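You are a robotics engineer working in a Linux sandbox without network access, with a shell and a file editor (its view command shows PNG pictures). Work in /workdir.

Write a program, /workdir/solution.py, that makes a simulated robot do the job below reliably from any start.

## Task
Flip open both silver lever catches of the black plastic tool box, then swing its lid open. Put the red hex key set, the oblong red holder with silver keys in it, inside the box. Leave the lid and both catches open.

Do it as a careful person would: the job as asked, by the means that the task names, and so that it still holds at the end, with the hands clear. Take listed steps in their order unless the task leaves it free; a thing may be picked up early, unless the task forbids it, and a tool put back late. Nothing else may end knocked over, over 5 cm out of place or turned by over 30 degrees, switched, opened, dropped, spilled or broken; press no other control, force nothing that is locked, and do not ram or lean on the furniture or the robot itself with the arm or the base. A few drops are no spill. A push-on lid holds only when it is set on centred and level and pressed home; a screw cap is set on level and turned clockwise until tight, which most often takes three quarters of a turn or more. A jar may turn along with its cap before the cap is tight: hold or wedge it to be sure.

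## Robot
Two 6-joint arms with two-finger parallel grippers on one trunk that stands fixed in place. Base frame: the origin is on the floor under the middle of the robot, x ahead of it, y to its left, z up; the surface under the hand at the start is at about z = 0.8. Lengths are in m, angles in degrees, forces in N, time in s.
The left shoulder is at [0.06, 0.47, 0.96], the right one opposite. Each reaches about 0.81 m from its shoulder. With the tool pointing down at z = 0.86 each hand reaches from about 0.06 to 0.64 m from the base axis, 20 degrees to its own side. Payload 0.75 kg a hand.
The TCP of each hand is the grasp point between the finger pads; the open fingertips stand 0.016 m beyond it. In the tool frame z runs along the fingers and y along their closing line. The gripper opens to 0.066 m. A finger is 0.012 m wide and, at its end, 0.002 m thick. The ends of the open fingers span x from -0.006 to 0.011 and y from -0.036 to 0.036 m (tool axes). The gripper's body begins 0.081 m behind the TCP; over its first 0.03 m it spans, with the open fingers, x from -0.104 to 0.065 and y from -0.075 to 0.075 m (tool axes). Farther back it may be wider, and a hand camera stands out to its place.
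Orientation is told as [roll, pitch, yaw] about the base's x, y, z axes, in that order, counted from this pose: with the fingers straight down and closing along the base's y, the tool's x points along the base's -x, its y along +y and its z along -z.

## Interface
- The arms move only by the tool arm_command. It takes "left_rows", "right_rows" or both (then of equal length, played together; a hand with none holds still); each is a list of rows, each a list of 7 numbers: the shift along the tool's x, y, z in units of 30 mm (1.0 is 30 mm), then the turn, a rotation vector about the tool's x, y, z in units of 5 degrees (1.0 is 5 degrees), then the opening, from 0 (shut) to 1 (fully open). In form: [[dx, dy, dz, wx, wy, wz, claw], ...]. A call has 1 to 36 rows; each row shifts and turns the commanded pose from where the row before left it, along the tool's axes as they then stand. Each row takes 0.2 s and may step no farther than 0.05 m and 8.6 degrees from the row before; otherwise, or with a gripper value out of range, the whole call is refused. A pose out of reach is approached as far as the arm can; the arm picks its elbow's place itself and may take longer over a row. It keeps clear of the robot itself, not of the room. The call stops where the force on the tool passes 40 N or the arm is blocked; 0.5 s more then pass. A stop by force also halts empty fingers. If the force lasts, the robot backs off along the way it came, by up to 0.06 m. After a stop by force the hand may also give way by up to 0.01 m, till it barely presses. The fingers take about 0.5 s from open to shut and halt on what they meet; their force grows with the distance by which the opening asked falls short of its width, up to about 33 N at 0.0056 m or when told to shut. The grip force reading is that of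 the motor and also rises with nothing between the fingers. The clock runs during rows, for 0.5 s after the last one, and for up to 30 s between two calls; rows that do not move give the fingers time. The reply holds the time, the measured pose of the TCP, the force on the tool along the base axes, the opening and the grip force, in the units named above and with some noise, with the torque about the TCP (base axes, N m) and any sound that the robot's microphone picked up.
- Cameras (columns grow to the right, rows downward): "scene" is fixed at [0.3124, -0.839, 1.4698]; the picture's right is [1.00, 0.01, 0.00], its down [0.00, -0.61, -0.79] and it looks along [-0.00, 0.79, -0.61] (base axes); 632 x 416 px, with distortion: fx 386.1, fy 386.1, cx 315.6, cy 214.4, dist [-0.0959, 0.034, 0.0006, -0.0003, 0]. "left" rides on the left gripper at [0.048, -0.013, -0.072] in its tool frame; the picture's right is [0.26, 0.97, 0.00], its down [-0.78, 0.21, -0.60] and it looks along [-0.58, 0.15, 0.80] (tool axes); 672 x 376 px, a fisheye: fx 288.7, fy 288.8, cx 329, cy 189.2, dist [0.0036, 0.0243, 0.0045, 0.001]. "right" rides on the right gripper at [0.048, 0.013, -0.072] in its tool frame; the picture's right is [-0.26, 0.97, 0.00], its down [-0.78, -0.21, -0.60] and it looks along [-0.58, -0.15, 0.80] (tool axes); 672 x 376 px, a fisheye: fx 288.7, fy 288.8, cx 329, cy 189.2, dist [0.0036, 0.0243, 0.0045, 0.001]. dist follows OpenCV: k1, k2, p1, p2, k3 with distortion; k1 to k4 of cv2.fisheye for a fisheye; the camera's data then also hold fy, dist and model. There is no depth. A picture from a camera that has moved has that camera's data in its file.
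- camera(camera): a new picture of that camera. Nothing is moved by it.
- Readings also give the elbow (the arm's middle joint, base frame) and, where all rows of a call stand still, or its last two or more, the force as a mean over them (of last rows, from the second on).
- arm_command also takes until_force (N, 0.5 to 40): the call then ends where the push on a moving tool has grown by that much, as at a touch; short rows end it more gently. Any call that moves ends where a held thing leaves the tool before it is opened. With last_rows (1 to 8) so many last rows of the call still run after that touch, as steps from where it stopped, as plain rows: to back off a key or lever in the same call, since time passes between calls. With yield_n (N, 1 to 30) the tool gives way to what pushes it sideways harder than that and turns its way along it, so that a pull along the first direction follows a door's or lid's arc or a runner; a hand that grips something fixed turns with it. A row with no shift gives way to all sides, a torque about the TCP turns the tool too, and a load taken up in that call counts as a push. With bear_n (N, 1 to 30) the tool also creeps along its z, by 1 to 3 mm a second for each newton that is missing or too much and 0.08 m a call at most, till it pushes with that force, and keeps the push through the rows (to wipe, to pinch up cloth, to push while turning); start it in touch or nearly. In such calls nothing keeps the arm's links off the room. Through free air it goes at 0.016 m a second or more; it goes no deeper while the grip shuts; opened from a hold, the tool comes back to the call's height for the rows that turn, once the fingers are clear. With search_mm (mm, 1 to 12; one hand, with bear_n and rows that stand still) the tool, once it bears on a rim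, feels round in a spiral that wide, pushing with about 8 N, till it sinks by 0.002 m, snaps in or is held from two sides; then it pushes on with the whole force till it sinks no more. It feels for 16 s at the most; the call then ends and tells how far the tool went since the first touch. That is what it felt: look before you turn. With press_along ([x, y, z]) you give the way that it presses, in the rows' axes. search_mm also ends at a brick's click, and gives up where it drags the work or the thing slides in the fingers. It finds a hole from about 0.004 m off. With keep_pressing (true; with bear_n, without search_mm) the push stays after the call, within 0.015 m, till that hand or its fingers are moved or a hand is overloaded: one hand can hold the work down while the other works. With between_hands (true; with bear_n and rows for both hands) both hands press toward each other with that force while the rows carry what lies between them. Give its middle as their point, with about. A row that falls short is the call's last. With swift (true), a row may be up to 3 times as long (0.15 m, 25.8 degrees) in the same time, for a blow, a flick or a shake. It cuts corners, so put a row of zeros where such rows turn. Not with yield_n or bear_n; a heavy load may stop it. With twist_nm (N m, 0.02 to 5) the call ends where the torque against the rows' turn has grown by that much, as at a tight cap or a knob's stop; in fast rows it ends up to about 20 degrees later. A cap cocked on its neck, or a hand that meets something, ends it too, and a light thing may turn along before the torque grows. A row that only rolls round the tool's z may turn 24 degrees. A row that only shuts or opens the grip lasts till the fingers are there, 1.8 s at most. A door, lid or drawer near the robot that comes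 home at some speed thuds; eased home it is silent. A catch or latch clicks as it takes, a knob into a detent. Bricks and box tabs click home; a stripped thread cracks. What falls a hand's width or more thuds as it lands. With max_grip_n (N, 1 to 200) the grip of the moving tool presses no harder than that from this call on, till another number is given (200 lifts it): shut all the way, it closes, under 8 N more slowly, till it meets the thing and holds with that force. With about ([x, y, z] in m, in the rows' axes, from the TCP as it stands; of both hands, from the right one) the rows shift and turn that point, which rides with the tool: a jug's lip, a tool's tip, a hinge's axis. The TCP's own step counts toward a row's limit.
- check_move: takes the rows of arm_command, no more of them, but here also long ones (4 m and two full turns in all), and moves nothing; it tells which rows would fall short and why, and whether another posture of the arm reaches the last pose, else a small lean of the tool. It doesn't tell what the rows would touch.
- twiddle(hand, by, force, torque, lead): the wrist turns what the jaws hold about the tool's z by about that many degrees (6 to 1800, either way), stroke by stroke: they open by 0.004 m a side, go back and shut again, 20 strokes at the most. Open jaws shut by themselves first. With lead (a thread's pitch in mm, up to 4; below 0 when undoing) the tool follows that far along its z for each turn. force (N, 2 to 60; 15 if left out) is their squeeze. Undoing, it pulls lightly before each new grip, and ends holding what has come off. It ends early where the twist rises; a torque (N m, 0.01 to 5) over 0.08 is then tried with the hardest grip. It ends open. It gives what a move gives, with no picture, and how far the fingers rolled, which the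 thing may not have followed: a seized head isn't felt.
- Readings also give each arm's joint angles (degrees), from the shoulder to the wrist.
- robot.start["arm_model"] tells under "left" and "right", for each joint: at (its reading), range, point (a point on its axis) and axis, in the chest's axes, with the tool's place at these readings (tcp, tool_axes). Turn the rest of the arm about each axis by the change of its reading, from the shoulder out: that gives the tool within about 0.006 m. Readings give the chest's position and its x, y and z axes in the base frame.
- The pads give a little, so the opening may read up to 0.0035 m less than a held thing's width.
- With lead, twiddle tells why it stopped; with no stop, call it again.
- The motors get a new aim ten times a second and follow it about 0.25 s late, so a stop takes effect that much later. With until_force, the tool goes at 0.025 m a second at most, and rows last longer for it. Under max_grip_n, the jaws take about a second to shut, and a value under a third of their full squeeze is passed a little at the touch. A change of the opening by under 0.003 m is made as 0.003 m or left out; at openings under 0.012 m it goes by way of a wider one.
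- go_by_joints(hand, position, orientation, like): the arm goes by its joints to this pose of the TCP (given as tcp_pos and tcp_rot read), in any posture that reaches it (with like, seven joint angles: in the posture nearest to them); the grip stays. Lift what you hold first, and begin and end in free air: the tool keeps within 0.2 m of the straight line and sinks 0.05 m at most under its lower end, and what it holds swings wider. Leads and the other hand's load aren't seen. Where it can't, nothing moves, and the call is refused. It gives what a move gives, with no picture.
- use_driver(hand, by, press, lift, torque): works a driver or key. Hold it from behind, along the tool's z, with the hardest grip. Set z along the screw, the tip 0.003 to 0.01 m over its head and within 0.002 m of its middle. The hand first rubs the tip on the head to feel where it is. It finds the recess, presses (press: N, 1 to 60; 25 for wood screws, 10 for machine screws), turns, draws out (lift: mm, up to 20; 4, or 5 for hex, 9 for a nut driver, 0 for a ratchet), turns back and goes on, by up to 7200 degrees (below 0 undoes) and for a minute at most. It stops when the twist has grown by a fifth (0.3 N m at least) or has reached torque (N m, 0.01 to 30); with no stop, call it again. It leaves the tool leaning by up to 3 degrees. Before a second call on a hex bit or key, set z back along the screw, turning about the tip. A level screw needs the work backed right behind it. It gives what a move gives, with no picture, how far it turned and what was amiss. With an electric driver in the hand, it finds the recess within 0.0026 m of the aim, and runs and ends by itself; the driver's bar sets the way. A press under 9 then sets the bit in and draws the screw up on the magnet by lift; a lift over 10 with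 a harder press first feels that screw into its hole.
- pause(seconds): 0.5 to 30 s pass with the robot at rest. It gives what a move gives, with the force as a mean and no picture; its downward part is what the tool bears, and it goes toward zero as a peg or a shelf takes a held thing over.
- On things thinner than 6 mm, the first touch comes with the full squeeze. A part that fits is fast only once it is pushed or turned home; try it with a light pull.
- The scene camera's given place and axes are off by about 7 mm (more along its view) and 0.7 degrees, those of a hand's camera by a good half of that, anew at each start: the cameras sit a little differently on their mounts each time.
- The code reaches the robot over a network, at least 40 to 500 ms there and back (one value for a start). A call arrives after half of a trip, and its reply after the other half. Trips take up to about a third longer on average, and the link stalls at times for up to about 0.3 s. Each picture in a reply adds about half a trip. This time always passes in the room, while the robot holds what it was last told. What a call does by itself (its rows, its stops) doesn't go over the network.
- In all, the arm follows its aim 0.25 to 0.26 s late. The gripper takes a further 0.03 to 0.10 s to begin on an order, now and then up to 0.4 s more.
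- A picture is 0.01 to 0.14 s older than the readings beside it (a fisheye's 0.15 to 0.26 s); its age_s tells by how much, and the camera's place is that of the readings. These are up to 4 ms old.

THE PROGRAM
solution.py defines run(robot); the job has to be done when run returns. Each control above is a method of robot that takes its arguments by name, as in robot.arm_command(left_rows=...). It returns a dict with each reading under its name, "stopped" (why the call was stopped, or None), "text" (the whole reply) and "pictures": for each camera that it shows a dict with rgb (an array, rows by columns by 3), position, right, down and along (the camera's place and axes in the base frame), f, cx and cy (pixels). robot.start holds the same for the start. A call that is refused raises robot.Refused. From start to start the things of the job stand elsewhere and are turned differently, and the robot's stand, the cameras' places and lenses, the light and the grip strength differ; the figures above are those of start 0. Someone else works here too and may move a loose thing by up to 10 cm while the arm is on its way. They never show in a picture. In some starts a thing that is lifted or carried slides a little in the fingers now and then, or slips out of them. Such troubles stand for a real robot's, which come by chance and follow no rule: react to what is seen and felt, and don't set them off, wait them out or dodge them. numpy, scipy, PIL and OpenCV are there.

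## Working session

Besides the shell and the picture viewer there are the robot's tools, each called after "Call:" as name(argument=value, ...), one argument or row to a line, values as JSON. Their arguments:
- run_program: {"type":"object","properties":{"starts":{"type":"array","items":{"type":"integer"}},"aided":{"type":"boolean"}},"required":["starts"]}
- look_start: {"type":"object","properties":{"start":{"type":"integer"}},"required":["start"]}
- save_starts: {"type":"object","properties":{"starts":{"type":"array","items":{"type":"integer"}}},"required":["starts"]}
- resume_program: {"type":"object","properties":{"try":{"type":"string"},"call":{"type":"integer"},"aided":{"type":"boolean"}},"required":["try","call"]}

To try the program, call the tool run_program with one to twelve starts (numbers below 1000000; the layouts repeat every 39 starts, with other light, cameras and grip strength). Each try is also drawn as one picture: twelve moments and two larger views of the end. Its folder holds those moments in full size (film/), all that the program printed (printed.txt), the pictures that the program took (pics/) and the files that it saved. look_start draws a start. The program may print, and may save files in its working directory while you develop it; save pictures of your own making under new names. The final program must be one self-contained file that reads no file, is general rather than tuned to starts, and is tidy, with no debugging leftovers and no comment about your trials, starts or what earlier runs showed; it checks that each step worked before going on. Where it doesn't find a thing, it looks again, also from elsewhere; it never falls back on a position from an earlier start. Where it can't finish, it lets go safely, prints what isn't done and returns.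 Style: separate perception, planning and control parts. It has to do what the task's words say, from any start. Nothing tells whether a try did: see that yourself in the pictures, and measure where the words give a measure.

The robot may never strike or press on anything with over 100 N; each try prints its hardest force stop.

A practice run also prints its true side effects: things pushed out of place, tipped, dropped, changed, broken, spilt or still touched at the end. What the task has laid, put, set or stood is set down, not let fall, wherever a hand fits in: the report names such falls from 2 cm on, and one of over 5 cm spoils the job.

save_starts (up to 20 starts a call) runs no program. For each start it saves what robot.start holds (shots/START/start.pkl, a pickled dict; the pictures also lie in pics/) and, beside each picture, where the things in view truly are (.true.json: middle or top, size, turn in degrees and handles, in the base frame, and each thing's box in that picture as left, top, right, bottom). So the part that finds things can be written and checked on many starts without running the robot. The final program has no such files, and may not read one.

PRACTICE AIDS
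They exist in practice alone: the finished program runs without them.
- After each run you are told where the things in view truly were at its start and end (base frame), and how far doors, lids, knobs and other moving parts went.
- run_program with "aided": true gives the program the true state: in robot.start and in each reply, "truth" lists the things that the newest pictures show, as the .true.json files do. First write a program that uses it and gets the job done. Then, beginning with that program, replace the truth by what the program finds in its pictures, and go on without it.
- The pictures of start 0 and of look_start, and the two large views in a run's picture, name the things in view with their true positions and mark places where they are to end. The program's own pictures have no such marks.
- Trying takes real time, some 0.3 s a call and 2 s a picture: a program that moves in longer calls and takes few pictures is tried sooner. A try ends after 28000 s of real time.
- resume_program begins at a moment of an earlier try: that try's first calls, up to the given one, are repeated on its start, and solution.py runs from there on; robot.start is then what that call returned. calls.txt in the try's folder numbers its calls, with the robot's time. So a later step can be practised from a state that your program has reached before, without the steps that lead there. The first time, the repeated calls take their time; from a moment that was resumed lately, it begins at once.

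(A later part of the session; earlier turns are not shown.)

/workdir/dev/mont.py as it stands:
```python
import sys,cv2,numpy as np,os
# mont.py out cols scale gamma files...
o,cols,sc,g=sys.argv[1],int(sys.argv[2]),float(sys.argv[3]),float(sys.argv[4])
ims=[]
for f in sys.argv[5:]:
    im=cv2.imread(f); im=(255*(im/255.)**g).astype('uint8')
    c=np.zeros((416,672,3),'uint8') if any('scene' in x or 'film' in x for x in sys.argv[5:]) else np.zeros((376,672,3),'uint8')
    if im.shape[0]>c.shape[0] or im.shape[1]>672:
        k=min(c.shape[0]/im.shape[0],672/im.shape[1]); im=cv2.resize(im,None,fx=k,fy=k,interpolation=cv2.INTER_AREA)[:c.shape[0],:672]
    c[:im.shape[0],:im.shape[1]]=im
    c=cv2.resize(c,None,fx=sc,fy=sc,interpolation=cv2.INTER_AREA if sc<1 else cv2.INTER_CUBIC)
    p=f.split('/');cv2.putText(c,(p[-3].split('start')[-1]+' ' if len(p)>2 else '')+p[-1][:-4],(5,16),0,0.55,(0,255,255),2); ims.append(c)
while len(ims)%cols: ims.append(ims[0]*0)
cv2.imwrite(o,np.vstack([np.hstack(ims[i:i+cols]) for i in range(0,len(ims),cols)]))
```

Call:
run_program(
  starts=[124,125,126,127,128,129,130,131,132,133,134,135],
)

```text
start 124: the program ran to its end; ended at 281 s after 139 calls; force stops 0; side effects: none; picture: runs/030_start124/film.png
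truly, at the start (base frame, m): left tool box catch middle [0.378, 0.045, 0.865], turned to 0.0 degrees (shut 0.0, open 80.0); right tool box catch middle [0.378, -0.145, 0.865], turned to 0.0 degrees (shut 0.0, open 80.0); tool box lid middle [0.448, -0.05, 0.9], turned to -0.0 degrees (shut 0.0, open 105.0); hex key set middle [0.479, -0.425, 0.814], turned -142.0 degrees; tool box middle [0.45, -0.05, 0.837], turned -90.0 degrees; spoke middle [0.548, 0.044, 0.802], turned 176.0 degrees; spoke middle [0.562, 0.034, 0.802], turned 4.0 degrees; spoke middle [0.576, 0.035, 0.802], turned 177.0 degrees; spoke middle [0.589, 0.018, 0.802], turned 4.0 degrees; spoke middle [0.604, 0.047, 0.802], turned 5.0 degrees
truly, at the end (base frame, m): left tool box catch middle [0.367, 0.046, 0.84], turned to 80.0 degrees (shut 0.0, open 80.0); right tool box catch middle [0.365, -0.144, 0.84], turned to 80.0 degrees (shut 0.0, open 80.0); tool box lid middle [0.568, -0.051, 0.926], turned to 105.0 degrees (shut 0.0, open 105.0); hex key set middle [0.455, -0.124, 0.818], turned -92.0 degrees; tool box top [0.457, -0.05, 0.804], turned -91.0 degrees; tool box middle [0.457, -0.05, 0.837], turned -91.0 degrees; shop rag middle [0.625, 0.452, 0.801], its own corners [[0.521, 0.494, 0.801], [0.522, 0.494, 0.803], [0.721, 0.503, 0.802], [0.72, 0.506, 0.801]], 52% lying open
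truly, parts that move: left tool box catch turns from 0 (shut) to 80 (open) degrees: 0 at the start, 0 to 80 on the way, 80 at the end; right tool box catch turns from 0 (shut) to 80 (open) degrees: 0 at the start, 0 to 80 on the way, 80 at the end; tool box lid turns from 0 (shut) to 105 (open) degrees: -0 at the start, -0 to 105 on the way, 105 at the end; kitchen scale tare button slides from 0 (shut) to 2 (open) mm: -0 at the start, -0 to -0 on the way, -0 at the end
Step: open the right catch
Step: open the left catch
Step: open the lid
Step: put the hex key set in the box
The job is done.

start 125: the program ran to its end; ended at 263 s after 136 calls; force stops 0; side effects: none; picture: runs/030_start125/film.png
truly, at the start (base frame, m): left tool box catch middle [0.378, 0.045, 0.865], turned to 0.0 degrees (shut 0.0, open 80.0); right tool box catch middle [0.378, -0.145, 0.865], turned to 0.0 degrees (shut 0.0, open 80.0); tool box lid middle [0.448, -0.05, 0.9], turned to -0.0 degrees (shut 0.0, open 105.0); hex key set middle [0.328, -0.38, 0.814], turned -113.0 degrees; tool box middle [0.45, -0.05, 0.837], turned -90.0 degrees; spoke middle [0.617, 0.029, 0.802], turned 4.0 degrees
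truly, at the end (base frame, m): left tool box catch middle [0.366, 0.044, 0.84], turned to 80.0 degrees (shut 0.0, open 80.0); right tool box catch middle [0.365, -0.146, 0.84], turned to 80.0 degrees (shut 0.0, open 80.0); tool box lid middle [0.568, -0.053, 0.926], turned to 105.0 degrees (shut 0.0, open 105.0); hex key set middle [0.452, -0.128, 0.818], turned -92.0 degrees; tool box middle [0.457, -0.052, 0.837], turned -90.0 degrees; shop rag middle [0.625, 0.452, 0.801], its own corners [[0.521, 0.494, 0.801], [0.522, 0.494, 0.803], [0.721, 0.503, 0.802], [0.72, 0.505, 0.801]], 52% lying open
truly, parts that move: left tool box catch turns from 0 (shut) to 80 (open) degrees: 0 at the start, 0 to 80 on the way, 80 at the end; right tool box catch turns from 0 (shut) to 80 (open) degrees: 0 at the start, 0 to 80 on the way, 80 at the end; tool box lid turns from 0 (shut) to 105 (open) degrees: -0 at the start, -0 to 105 on the way, 105 at the end; kitchen scale tare button slides from 0 (shut) to 2 (open) mm: -0 at the start, -0 to -0 on the way, -0 at the end
Step: open the right catch
Step: open the left catch
Step: open the lid
Step: put the hex key set in the box
The job is done.

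start 126: the program ran to its end; ended at 251 s after 135 calls; force stops 0; side effects: none; picture: runs/030_start126/film.png
truly, at the start (base frame, m): left tool box catch middle [0.328, 0.045, 0.865], turned to 0.0 degrees (shut 0.0, open 80.0); right tool box catch middle [0.328, -0.145, 0.865], turned to 0.0 degrees (shut 0.0, open 80.0); tool box lid middle [0.398, -0.05, 0.9], turned to -0.0 degrees (shut 0.0, open 105.0); hex key set middle [0.426, -0.399, 0.814], turned 15.0 degrees; tool box middle [0.4, -0.05, 0.837], turned -90.0 degrees; spoke middle [0.498, 0.044, 0.802], turned 176.0 degrees; spoke middle [0.512, 0.034, 0.802], turned 4.0 degrees; spoke middle [0.526, 0.035, 0.802], turned 177.0 degrees; spoke middle [0.539, 0.018, 0.802], turned 4.0 degrees; spoke middle [0.554, 0.047, 0.802], turned 5.0 degrees; spoke middle [0.567, 0.029, 0.802], turned 4.0 degrees; spoke middle [0.581, 0.036, 0.802], turned 177.0 degrees; spoke nipple middle [0.519, -0.307, 0.803], turned -105.0 degrees; spoke middle [0.595, 0.028, 0.802], turned 177.0 degrees; spoke middle [0.61, 0.022, 0.802], turned 178.0 degrees
truly, at the end (base frame, m): left tool box catch middle [0.319, 0.048, 0.84], turned to 80.0 degrees (shut 0.0, open 80.0); right tool box catch middle [0.316, -0.142, 0.84], turned to 80.0 degrees (shut 0.0, open 80.0); tool box lid middle [0.519, -0.05, 0.926], turned to 105.0 degrees (shut 0.0, open 105.0); hex key set middle [0.409, -0.13, 0.818], turned 88.0 degrees; tool box top [0.409, -0.048, 0.804], turned -91.0 degrees; spoke nipple middle [0.519, -0.307, 0.803], turned -105.0 degrees; spoke nipple middle [0.518, -0.414, 0.803], turned 151.0 degrees; spoke nipple middle [0.535, -0.359, 0.803], turned -64.0 degrees; tool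 box middle [0.408, -0.048, 0.837], turned -91.0 degrees; spoke nipple middle [0.585, -0.357, 0.803], turned 144.0 degrees; spoke nipple middle [0.586, -0.314, 0.803], turned -91.0 degrees; spoke nipple middle [0.584, -0.397, 0.803], turned -28.0 degrees; spoke nipple middle [0.59, -0.263, 0.803], turned -95.0 degrees; shop rag middle [0.575, 0.452, 0.801], its own corners [[0.471, 0.494, 0.801], [0.472, 0.494, 0.803], [0.671, 0.503, 0.802], [0.67, 0.505, 0.801]], 52% lying open; spoke middle [0.498, 0.044, 0.802], turned 176.0 degrees; spoke key middle [0.583, -0.532, 0.804], turned 30.0 degrees
truly, parts that move: left tool box catch turns from 0 (shut) to 80 (open) degrees: 0 at the start, 0 to 80 on the way, 80 at the end; right tool box catch turns from 0 (shut) to 80 (open) degrees: 0 at the start, 0 to 80 on the way, 80 at the end; tool box lid turns from 0 (shut) to 105 (open) degrees: -0 at the start, -0 to 105 on the way, 105 at the end; kitchen scale tare button slides from 0 (shut) to 2 (open) mm: -0 at the start, -0 to -0 on the way, -0 at the end
Step: open the right catch
Step: open the left catch
Step: open the lid
Step: put the hex key set in the box
The job is done.

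start 127: the program ran to its end; ended at 248 s after 138 calls; force stops 0; side effects: none; picture: runs/030_start127/film.png
truly, at the start (base frame, m): left tool box catch middle [0.328, 0.045, 0.865], turned to 0.0 degrees (shut 0.0, open 80.0); right tool box catch middle [0.328, -0.145, 0.865], turned to 0.0 degrees (shut 0.0, open 80.0); tool box lid middle [0.398, -0.05, 0.9], turned to -0.0 degrees (shut 0.0, open 105.0); hex key set middle [0.393, -0.383, 0.814], turned -150.0 degrees; tool box middle [0.4, -0.05, 0.837], turned -90.0 degrees; spoke middle [0.512, 0.034, 0.802], turned 4.0 degrees; spoke middle [0.526, 0.035, 0.802], turned 177.0 degrees; spoke middle [0.539, 0.018, 0.802], turned 4.0 degrees; spoke middle [0.554, 0.047, 0.802], turned 5.0 degrees; spoke middle [0.567, 0.029, 0.802], turned 4.0 degrees; spoke middle [0.581, 0.036, 0.802], turned 177.0 degrees; spoke middle [0.595, 0.028, 0.802], turned 177.0 degrees; spoke nipple middle [0.519, -0.307, 0.803], turned -105.0 degrees; spoke middle [0.61, 0.022, 0.802], turned 178.0 degrees
truly, at the end (base frame, m): left tool box catch middle [0.318, 0.048, 0.84], turned to 80.0 degrees (shut 0.0, open 80.0); right tool box catch middle [0.315, -0.142, 0.84], turned to 80.0 degrees (shut 0.0, open 80.0); tool box lid middle [0.518, -0.05, 0.926], turned to 105.0 degrees (shut 0.0, open 105.0); hex key set middle [0.405, -0.128, 0.818], turned -91.0 degrees; tool box top [0.408, -0.048, 0.804], turned -91.0 degrees; spoke nipple middle [0.519, -0.307, 0.803], turned -105.0 degrees; spoke nipple middle [0.518, -0.414, 0.803], turned 151.0 degrees; spoke nipple middle [0.535, -0.359, 0.803], turned -64.0 degrees; tool box middle [0.408, -0.048, 0.837], turned -91.0 degrees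; spoke nipple middle [0.585, -0.357, 0.803], turned 144.0 degrees; spoke nipple middle [0.586, -0.314, 0.803], turned -91.0 degrees; spoke nipple middle [0.584, -0.397, 0.803], turned -28.0 degrees; shop rag middle [0.575, 0.452, 0.801], its own corners [[0.471, 0.494, 0.801], [0.472, 0.494, 0.803], [0.671, 0.503, 0.802], [0.67, 0.505, 0.801]], 52% lying open; spoke nipple middle [0.633, -0.263, 0.803], turned 61.0 degrees; spoke key middle [0.583, -0.532, 0.804], turned 30.0 degrees; spoke middle [0.498, 0.044, 0.802], turned 176.0 degrees
truly, parts that move: left tool box catch turns from 0 (shut) to 80 (open) degrees: 0 at the start, 0 to 80 on the way, 80 at the end; right tool box catch turns from 0 (shut) to 80 (open) degrees: 0 at the start, 0 to 80 on the way, 80 at the end; tool box lid turns from 0 (shut) to 105 (open) degrees: -0 at the start, -0 to 105 on the way, 105 at the end; kitchen scale tare button slides from 0 (shut) to 2 (open) mm: -0 at the start, -0 to -0 on the way, -0 at the end
Step: open the right catch
Step: open the left catch
Step: open the lid
Step: put the hex key set in the box
The job is done.

start 128: the program ran to its end; ended at 265 s after 144 calls; force stops 0; side effects: none; picture: runs/030_start128/film.png
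truly, at the start (base frame, m): left tool box catch middle [0.428, 0.045, 0.865], turned to 0.0 degrees (shut 0.0, open 80.0); right tool box catch middle [0.428, -0.145, 0.865], turned to 0.0 degrees (shut 0.0, open 80.0); tool box lid middle [0.498, -0.05, 0.9], turned to -0.0 degrees (shut 0.0, open 105.0); hex key set middle [0.446, -0.301, 0.814], turned 94.0 degrees; tool box middle [0.5, -0.05, 0.837], turned -90.0 degrees; spoke middle [0.612, 0.034, 0.802], turned 4.0 degrees
truly, at the end (base frame, m): left tool box catch middle [0.41, 0.045, 0.84], turned to 80.0 degrees (shut 0.0, open 80.0); right tool box catch middle [0.407, -0.145, 0.84], turned to 80.0 degrees (shut 0.0, open 80.0); tool box lid middle [0.61, -0.052, 0.926], turned to 105.0 degrees (shut 0.0, open 105.0); hex key set middle [0.505, -0.126, 0.818], turned 89.0 degrees; tool box top [0.5, -0.051, 0.804], turned -91.0 degrees; tool box middle [0.5, -0.051, 0.837], turned -91.0 degrees
truly, parts that move: left tool box catch turns from 0 (shut) to 80 (open) degrees: 0 at the start, 0 to 80 on the way, 80 at the end; right tool box catch turns from 0 (shut) to 80 (open) degrees: 0 at the start, 0 to 80 on the way, 80 at the end; tool box lid turns from 0 (shut) to 105 (open) degrees: -0 at the start, -0 to 105 on the way, 105 at the end; kitchen scale tare button slides from 0 (shut) to 2 (open) mm: -0 at the start, -0 to -0 on the way, -0 at the end
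Step: open the right catch
Step: open the left catch
Step: open the lid
Step: put the hex key set in the box
The job is done.

start 129: the program ran to its end; ended at 261 s after 138 calls; force stops 0; side effects: none; picture: runs/030_start129/film.png
truly, at the start (base frame, m): left tool box catch middle [0.328, -0.005, 0.865], turned to 0.0 degrees (shut 0.0, open 80.0); right tool box catch middle [0.328, -0.195, 0.865], turned to 0.0 degrees (shut 0.0, open 80.0); tool box lid middle [0.398, -0.1, 0.9], turned to -0.0 degrees (shut 0.0, open 105.0); hex key set middle [0.279, -0.375, 0.814], turned -119.0 degrees; shop rag middle [0.575, 0.402, 0.801], its own corners [[0.471, 0.444, 0.801], [0.472, 0.444, 0.803], [0.671, 0.453, 0.802], [0.67, 0.455, 0.801]], 52% lying open; spoke key middle [0.583, -0.582, 0.804], turned 30.0 degrees; tool box middle [0.4, -0.1, 0.837], turned -90.0 degrees; rim tape middle [0.73, 0.46, 0.816], turned -90.0 degrees; kitchen scale tare button middle [0.395, -0.774, 0.879], slid to -0.0 (shut 0.0, open 0.002); bottle cap middle [0.76, 0.33, 0.888], turned -90.0 degrees
truly, at the end (base frame, m): left tool box catch middle [0.319, -0.003, 0.84], turned to 80.0 degrees (shut 0.0, open 80.0); right tool box catch middle [0.318, -0.193, 0.84], turned to 80.0 degrees (shut 0.0, open 80.0); tool box lid middle [0.52, -0.098, 0.926], turned to 105.0 degrees (shut 0.0, open 105.0); hex key set middle [0.409, -0.173, 0.818], turned -91.0 degrees; tool box top [0.41, -0.098, 0.804], turned -90.0 degrees; tool box middle [0.41, -0.098, 0.837], turned -90.0 degrees; shop rag middle [0.575, 0.402, 0.801], its own corners [[0.471, 0.444, 0.801], [0.472, 0.444, 0.803], [0.671, 0.453, 0.802], [0.67, 0.455, 0.801]], 52%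 lying open
truly, parts that move: left tool box catch turns from 0 (shut) to 80 (open) degrees: 0 at the start, 0 to 80 on the way, 80 at the end; right tool box catch turns from 0 (shut) to 80 (open) degrees: 0 at the start, 0 to 80 on the way, 80 at the end; tool box lid turns from 0 (shut) to 105 (open) degrees: -0 at the start, -0 to 105 on the way, 105 at the end; kitchen scale tare button slides from 0 (shut) to 2 (open) mm: -0 at the start, -0 to -0 on the way, -0 at the end
Step: open the right catch
Step: open the left catch
Step: open the lid
Step: put the hex key set in the box
The job is done.

start 130: the program ran to its end; ended at 281 s after 140 calls; force stops 0; side effects: none; picture: runs/030_start130/film.png
truly, at the start (base frame, m): left tool box catch middle [0.328, 0.045, 0.865], turned to 0.0 degrees (shut 0.0, open 80.0); right tool box catch middle [0.328, -0.145, 0.865], turned to 0.0 degrees (shut 0.0, open 80.0); tool box lid middle [0.398, -0.05, 0.9], turned to -0.0 degrees (shut 0.0, open 105.0); hex key set middle [0.358, -0.331, 0.814], turned -97.0 degrees; tool box middle [0.4, -0.05, 0.837], turned -90.0 degrees; spoke middle [0.498, 0.044, 0.802], turned 176.0 degrees; spoke middle [0.512, 0.034, 0.802], turned 4.0 degrees; spoke middle [0.526, 0.035, 0.802], turned 177.0 degrees; spoke middle [0.539, 0.018, 0.802], turned 4.0 degrees; spoke middle [0.554, 0.047, 0.802], turned 5.0 degrees; spoke middle [0.567, 0.029, 0.802], turned 4.0 degrees; spoke middle [0.581, 0.036, 0.802], turned 177.0 degrees; spoke middle [0.595, 0.028, 0.802], turned 177.0 degrees; spoke middle [0.61, 0.022, 0.802], turned 178.0 degrees
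truly, at the end (base frame, m): left tool box catch middle [0.32, 0.049, 0.84], turned to 80.0 degrees (shut 0.0, open 80.0); right tool box catch middle [0.317, -0.141, 0.84], turned to 80.0 degrees (shut 0.0, open 80.0); tool box lid middle [0.52, -0.05, 0.926], turned to 105.0 degrees (shut 0.0, open 105.0); hex key set middle [0.406, -0.124, 0.818], turned -92.0 degrees; tool box top [0.41, -0.048, 0.804], turned -91.0 degrees; tool box middle [0.41, -0.048, 0.837], turned -91.0 degrees; shop rag middle [0.575, 0.452, 0.801], its own corners [[0.471, 0.494, 0.801], [0.472, 0.494, 0.803], [0.671, 0.503, 0.802], [0.67, 0.506, 0.801]], 52% lying open; spoke key middle [0.583, -0.532, 0.804], turned 30.0 degrees; spoke middle [0.498, 0.044, 0.802], turned 176.0 degrees; kitchen scale tare button middle [0.395, -0.724, 0.879], slid to -0.0 (shut 0.0, open 0.002); spoke middle [0.512, 0.034, 0.802], turned 4.0 degrees
truly, parts that move: left tool box catch turns from 0 (shut) to 80 (open) degrees: 0 at the start, 0 to 80 on the way, 80 at the end; right tool box catch turns from 0 (shut) to 80 (open) degrees: 0 at the start, 0 to 80 on the way, 80 at the end; tool box lid turns from 0 (shut) to 105 (open) degrees: -0 at the start, -0 to 105 on the way, 105 at the end; kitchen scale tare button slides from 0 (shut) to 2 (open) mm: -0 at the start, -0 to -0 on the way, -0 at the end
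Step: open the right catch
Step: open the left catch
Step: open the lid
Step: put the hex key set in the box
The job is done.

start 131: the program ran to its end; ended at 229 s after 138 calls; force stops 0; side effects: none; picture: runs/030_start131/film.png
truly, at the start (base frame, m): left tool box catch middle [0.328, 0.045, 0.865], turned to 0.0 degrees (shut 0.0, open 80.0); right tool box catch middle [0.328, -0.145, 0.865], turned to 0.0 degrees (shut 0.0, open 80.0); tool box lid middle [0.398, -0.05, 0.9], turned to -0.0 degrees (shut 0.0, open 105.0); hex key set middle [0.382, -0.299, 0.814], turned -90.0 degrees; tool box middle [0.4, -0.05, 0.837], turned -90.0 degrees; spoke middle [0.498, 0.044, 0.802], turned 176.0 degrees; spoke middle [0.512, 0.034, 0.802], turned 4.0 degrees; spoke middle [0.539, 0.018, 0.802], turned 4.0 degrees; spoke middle [0.554, 0.047, 0.802], turned 5.0 degrees; spoke middle [0.567, 0.029, 0.802], turned 4.0 degrees; spoke middle [0.581, 0.036, 0.802], turned 177.0 degrees; spoke middle [0.595, 0.028, 0.802], turned 177.0 degrees; spoke middle [0.61, 0.022, 0.802], turned 178.0 degrees
truly, at the end (base frame, m): left tool box catch middle [0.319, 0.049, 0.84], turned to 80.0 degrees (shut 0.0, open 80.0); right tool box catch middle [0.317, -0.141, 0.84], turned to 80.0 degrees (shut 0.0, open 80.0); tool box lid middle [0.52, -0.048, 0.926], turned to 105.0 degrees (shut 0.0, open 105.0); hex key set middle [0.406, -0.122, 0.818], turned -92.0 degrees; tool box top [0.41, -0.047, 0.804], turned -91.0 degrees; tool box middle [0.409, -0.047, 0.837], turned -91.0 degrees; shop rag middle [0.575, 0.452, 0.801], its own corners [[0.471, 0.494, 0.801], [0.472, 0.494, 0.803], [0.671, 0.503, 0.802], [0.67, 0.505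, 0.801]], 52% lying open; spoke middle [0.498, 0.044, 0.802], turned 176.0 degrees; spoke key middle [0.583, -0.532, 0.804], turned 30.0 degrees; kitchen scale tare button middle [0.395, -0.724, 0.879], slid to -0.0 (shut 0.0, open 0.002); spoke middle [0.512, 0.034, 0.802], turned 4.0 degrees
truly, parts that move: left tool box catch turns from 0 (shut) to 80 (open) degrees: 0 at the start, 0 to 80 on the way, 80 at the end; right tool box catch turns from 0 (shut) to 80 (open) degrees: 0 at the start, 0 to 80 on the way, 80 at the end; tool box lid turns from 0 (shut) to 105 (open) degrees: -0 at the start, -0 to 105 on the way, 105 at the end; kitchen scale tare button slides from 0 (shut) to 2 (open) mm: -0 at the start, -0 to -0 on the way, -0 at the end
Step: open the right catch
Step: open the left catch
Step: open the lid
Step: put the hex key set in the box
The job is done.

start 132: the program ran to its end; ended at 226 s after 138 calls; force stops 0; side effects: none; picture: runs/030_start132/film.png
truly, at the start (base frame, m): left tool box catch middle [0.378, 0.045, 0.865], turned to 0.0 degrees (shut 0.0, open 80.0); right tool box catch middle [0.378, -0.145, 0.865], turned to 0.0 degrees (shut 0.0, open 80.0); tool box lid middle [0.448, -0.05, 0.9], turned to -0.0 degrees (shut 0.0, open 105.0); hex key set middle [0.496, -0.355, 0.814], turned -105.0 degrees; tool box middle [0.45, -0.05, 0.837], turned -90.0 degrees; spoke middle [0.548, 0.044, 0.802], turned 176.0 degrees; spoke middle [0.562, 0.034, 0.802], turned 4.0 degrees; spoke middle [0.576, 0.035, 0.802], turned 177.0 degrees; spoke middle [0.589, 0.018, 0.802], turned 4.0 degrees; spoke middle [0.604, 0.047, 0.802], turned 5.0 degrees
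truly, at the end (base frame, m): left tool box catch middle [0.365, 0.045, 0.84], turned to 80.0 degrees (shut 0.0, open 80.0); right tool box catch middle [0.363, -0.145, 0.84], turned to 80.0 degrees (shut 0.0, open 80.0); tool box lid middle [0.566, -0.053, 0.926], turned to 105.0 degrees (shut 0.0, open 105.0); hex key set middle [0.455, -0.125, 0.818], turned -91.0 degrees; tool box top [0.456, -0.052, 0.804], turned -91.0 degrees; tool box middle [0.455, -0.052, 0.837], turned -91.0 degrees
truly, parts that move: left tool box catch turns from 0 (shut) to 80 (open) degrees: 0 at the start, 0 to 80 on the way, 80 at the end; right tool box catch turns from 0 (shut) to 80 (open) degrees: 0 at the start, 0 to 80 on the way, 80 at the end; tool box lid turns from 0 (shut) to 105 (open) degrees: -0 at the start, -0 to 105 on the way, 105 at the end; kitchen scale tare button slides from 0 (shut) to 2 (open) mm: -0 at the start, -0 to -0 on the way, -0 at the end
Step: open the right catch
Step: open the left catch
Step: open the lid
Step: put the hex key set in the box
The job is done.

start 133: the program ran to its end; ended at 268 s after 158 calls; force stops 0; side effects: none; picture: runs/030_start133/film.png
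truly, at the start (base frame, m): left tool box catch middle [0.428, 0.045, 0.865], turned to 0.0 degrees (shut 0.0, open 80.0); right tool box catch middle [0.428, -0.145, 0.865], turned to 0.0 degrees (shut 0.0, open 80.0); tool box lid middle [0.498, -0.05, 0.9], turned to -0.0 degrees (shut 0.0, open 105.0); hex key set middle [0.528, -0.314, 0.814], turned -21.0 degrees; tool box middle [0.5, -0.05, 0.837], turned -90.0 degrees
truly, at the end (base frame, m): left tool box catch middle [0.418, 0.056, 0.84], turned to 80.0 degrees (shut 0.0, open 80.0); right tool box catch middle [0.415, -0.134, 0.84], turned to 80.0 degrees (shut 0.0, open 80.0); tool box lid middle [0.618, -0.042, 0.926], turned to 105.0 degrees (shut 0.0, open 105.0); hex key set middle [0.506, -0.119, 0.818], turned 87.0 degrees; tool box top [0.508, -0.04, 0.804], turned -91.0 degrees; tool box middle [0.508, -0.04, 0.837], turned -91.0 degrees
truly, parts that move: left tool box catch turns from 0 (shut) to 80 (open) degrees: 0 at the start, 0 to 80 on the way, 80 at the end; right tool box catch turns from 0 (shut) to 80 (open) degrees: 0 at the start, 0 to 80 on the way, 80 at the end; tool box lid turns from 0 (shut) to 105 (open) degrees: -0 at the start, -0 to 105 on the way, 105 at the end; kitchen scale tare button slides from 0 (shut) to 2 (open) mm: -0 at the start, -0 to -0 on the way, -0 at the end
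Step: open the right catch
Step: open the left catch
Step: open the lid
Step: put the hex key set in the box
Setback: the hex key set is not seen where it was
Step: put the hex key set in the box
The job is done.

start 134: the program ran to its end; ended at 265 s after 145 calls; force stops 0; side effects: none; picture: runs/030_start134/film.png
truly, at the start (base frame, m): left tool box catch middle [0.428, 0.045, 0.865], turned to 0.0 degrees (shut 0.0, open 80.0); right tool box catch middle [0.428, -0.145, 0.865], turned to 0.0 degrees (shut 0.0, open 80.0); tool box lid middle [0.498, -0.05, 0.9], turned to -0.0 degrees (shut 0.0, open 105.0); hex key set middle [0.549, -0.346, 0.814], turned -50.0 degrees; tool box middle [0.5, -0.05, 0.837], turned -90.0 degrees
truly, at the end (base frame, m): left tool box catch middle [0.41, 0.045, 0.84], turned to 80.0 degrees (shut 0.0, open 80.0); right tool box catch middle [0.413, -0.145, 0.84], turned to 80.0 degrees (shut 0.0, open 80.0); tool box lid middle [0.613, -0.047, 0.926], turned to 105.0 degrees (shut 0.0, open 105.0); hex key set middle [0.505, -0.125, 0.818], turned 88.0 degrees; tool box top [0.503, -0.049, 0.804], turned -89.0 degrees; spoke nipple middle [0.619, -0.307, 0.803], turned -105.0 degrees; spoke nipple middle [0.618, -0.414, 0.803], turned 151.0 degrees; tool box middle [0.503, -0.049, 0.837], turned -89.0 degrees; spoke nipple middle [0.635, -0.359, 0.803], turned -64.0 degrees
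truly, parts that move: left tool box catch turns from 0 (shut) to 80 (open) degrees: 0 at the start, 0 to 80 on the way, 80 at the end; right tool box catch turns from 0 (shut) to 80 (open) degrees: 0 at the start, 0 to 80 on the way, 80 at the end; tool box lid turns from 0 (shut) to 105 (open) degrees: -0 at the start, -0 to 105 on the way, 105 at the end; kitchen scale tare button slides from 0 (shut) to 2 (open) mm: -0 at the start, -0 to -0 on the way, -0 at the end
Step: open the right catch
Step: open the left catch
Step: open the lid
Step: put the hex key set in the box
The job is done.

start 135: the program ran to its end; ended at 240 s after 143 calls; force stops 0; side effects: none; picture: runs/030_start135/film.png
truly, at the start (base frame, m): left tool box catch middle [0.378, 0.045, 0.865], turned to 0.0 degrees (shut 0.0, open 80.0); right tool box catch middle [0.378, -0.145, 0.865], turned to 0.0 degrees (shut 0.0, open 80.0); tool box lid middle [0.448, -0.05, 0.9], turned to -0.0 degrees (shut 0.0, open 105.0); hex key set middle [0.442, -0.289, 0.814], turned 66.0 degrees; tool box middle [0.45, -0.05, 0.837], turned -90.0 degrees; spoke middle [0.604, 0.047, 0.802], turned 5.0 degrees
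truly, at the end (base frame, m): left tool box catch middle [0.367, 0.047, 0.84], turned to 80.0 degrees (shut 0.0, open 80.0); right tool box catch middle [0.366, -0.143, 0.84], turned to 80.0 degrees (shut 0.0, open 80.0); tool box lid middle [0.568, -0.049, 0.926], turned to 105.0 degrees (shut 0.0, open 105.0); hex key set middle [0.459, -0.122, 0.818], turned 88.0 degrees; tool box top [0.458, -0.049, 0.804], turned -90.0 degrees; tool box middle [0.458, -0.049, 0.837], turned -90.0 degrees; shop rag middle [0.625, 0.452, 0.801], its own corners [[0.521, 0.494, 0.801], [0.522, 0.494, 0.803], [0.721, 0.503, 0.802], [0.72, 0.506, 0.801]], 52% lying open
truly, parts that move: left tool box catch turns from 0 (shut) to 80 (open) degrees: 0 at the start, 0 to 80 on the way, 80 at the end; right tool box catch turns from 0 (shut) to 80 (open) degrees: 0 at the start, 0 to 80 on the way, 80 at the end; tool box lid turns from 0 (shut) to 105 (open) degrees: -0 at the start, -0 to 105 on the way, 105 at the end; kitchen scale tare button slides from 0 (shut) to 2 (open) mm: -0 at the start, -0 to -0 on the way, -0 at the end
Step: open the right catch
Step: open the left catch
Step: open the lid
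Step: put the hex key set in the box
The job is done.
```

```bash
cd /workdir; cp solution.py old/solution_030.py; P=runs/030_start133/pics; F=$(ls $P/*_right.png | tail -n 17 | head -n 12); echo $F | tr ' ' '\n' | xargs -n1 basename | tr '\n' ' '; rm -f view/a.png; python3 dev/mont.py view/a.png 3 0.66 0.8 $F
```

```text
133_right.png 136_right.png 138_right.png 140_right.png 146_right.png 149_right.png 150_right.png 152_right.png 154_right.png 156_right.png 159_right.png 161_right.png 
```

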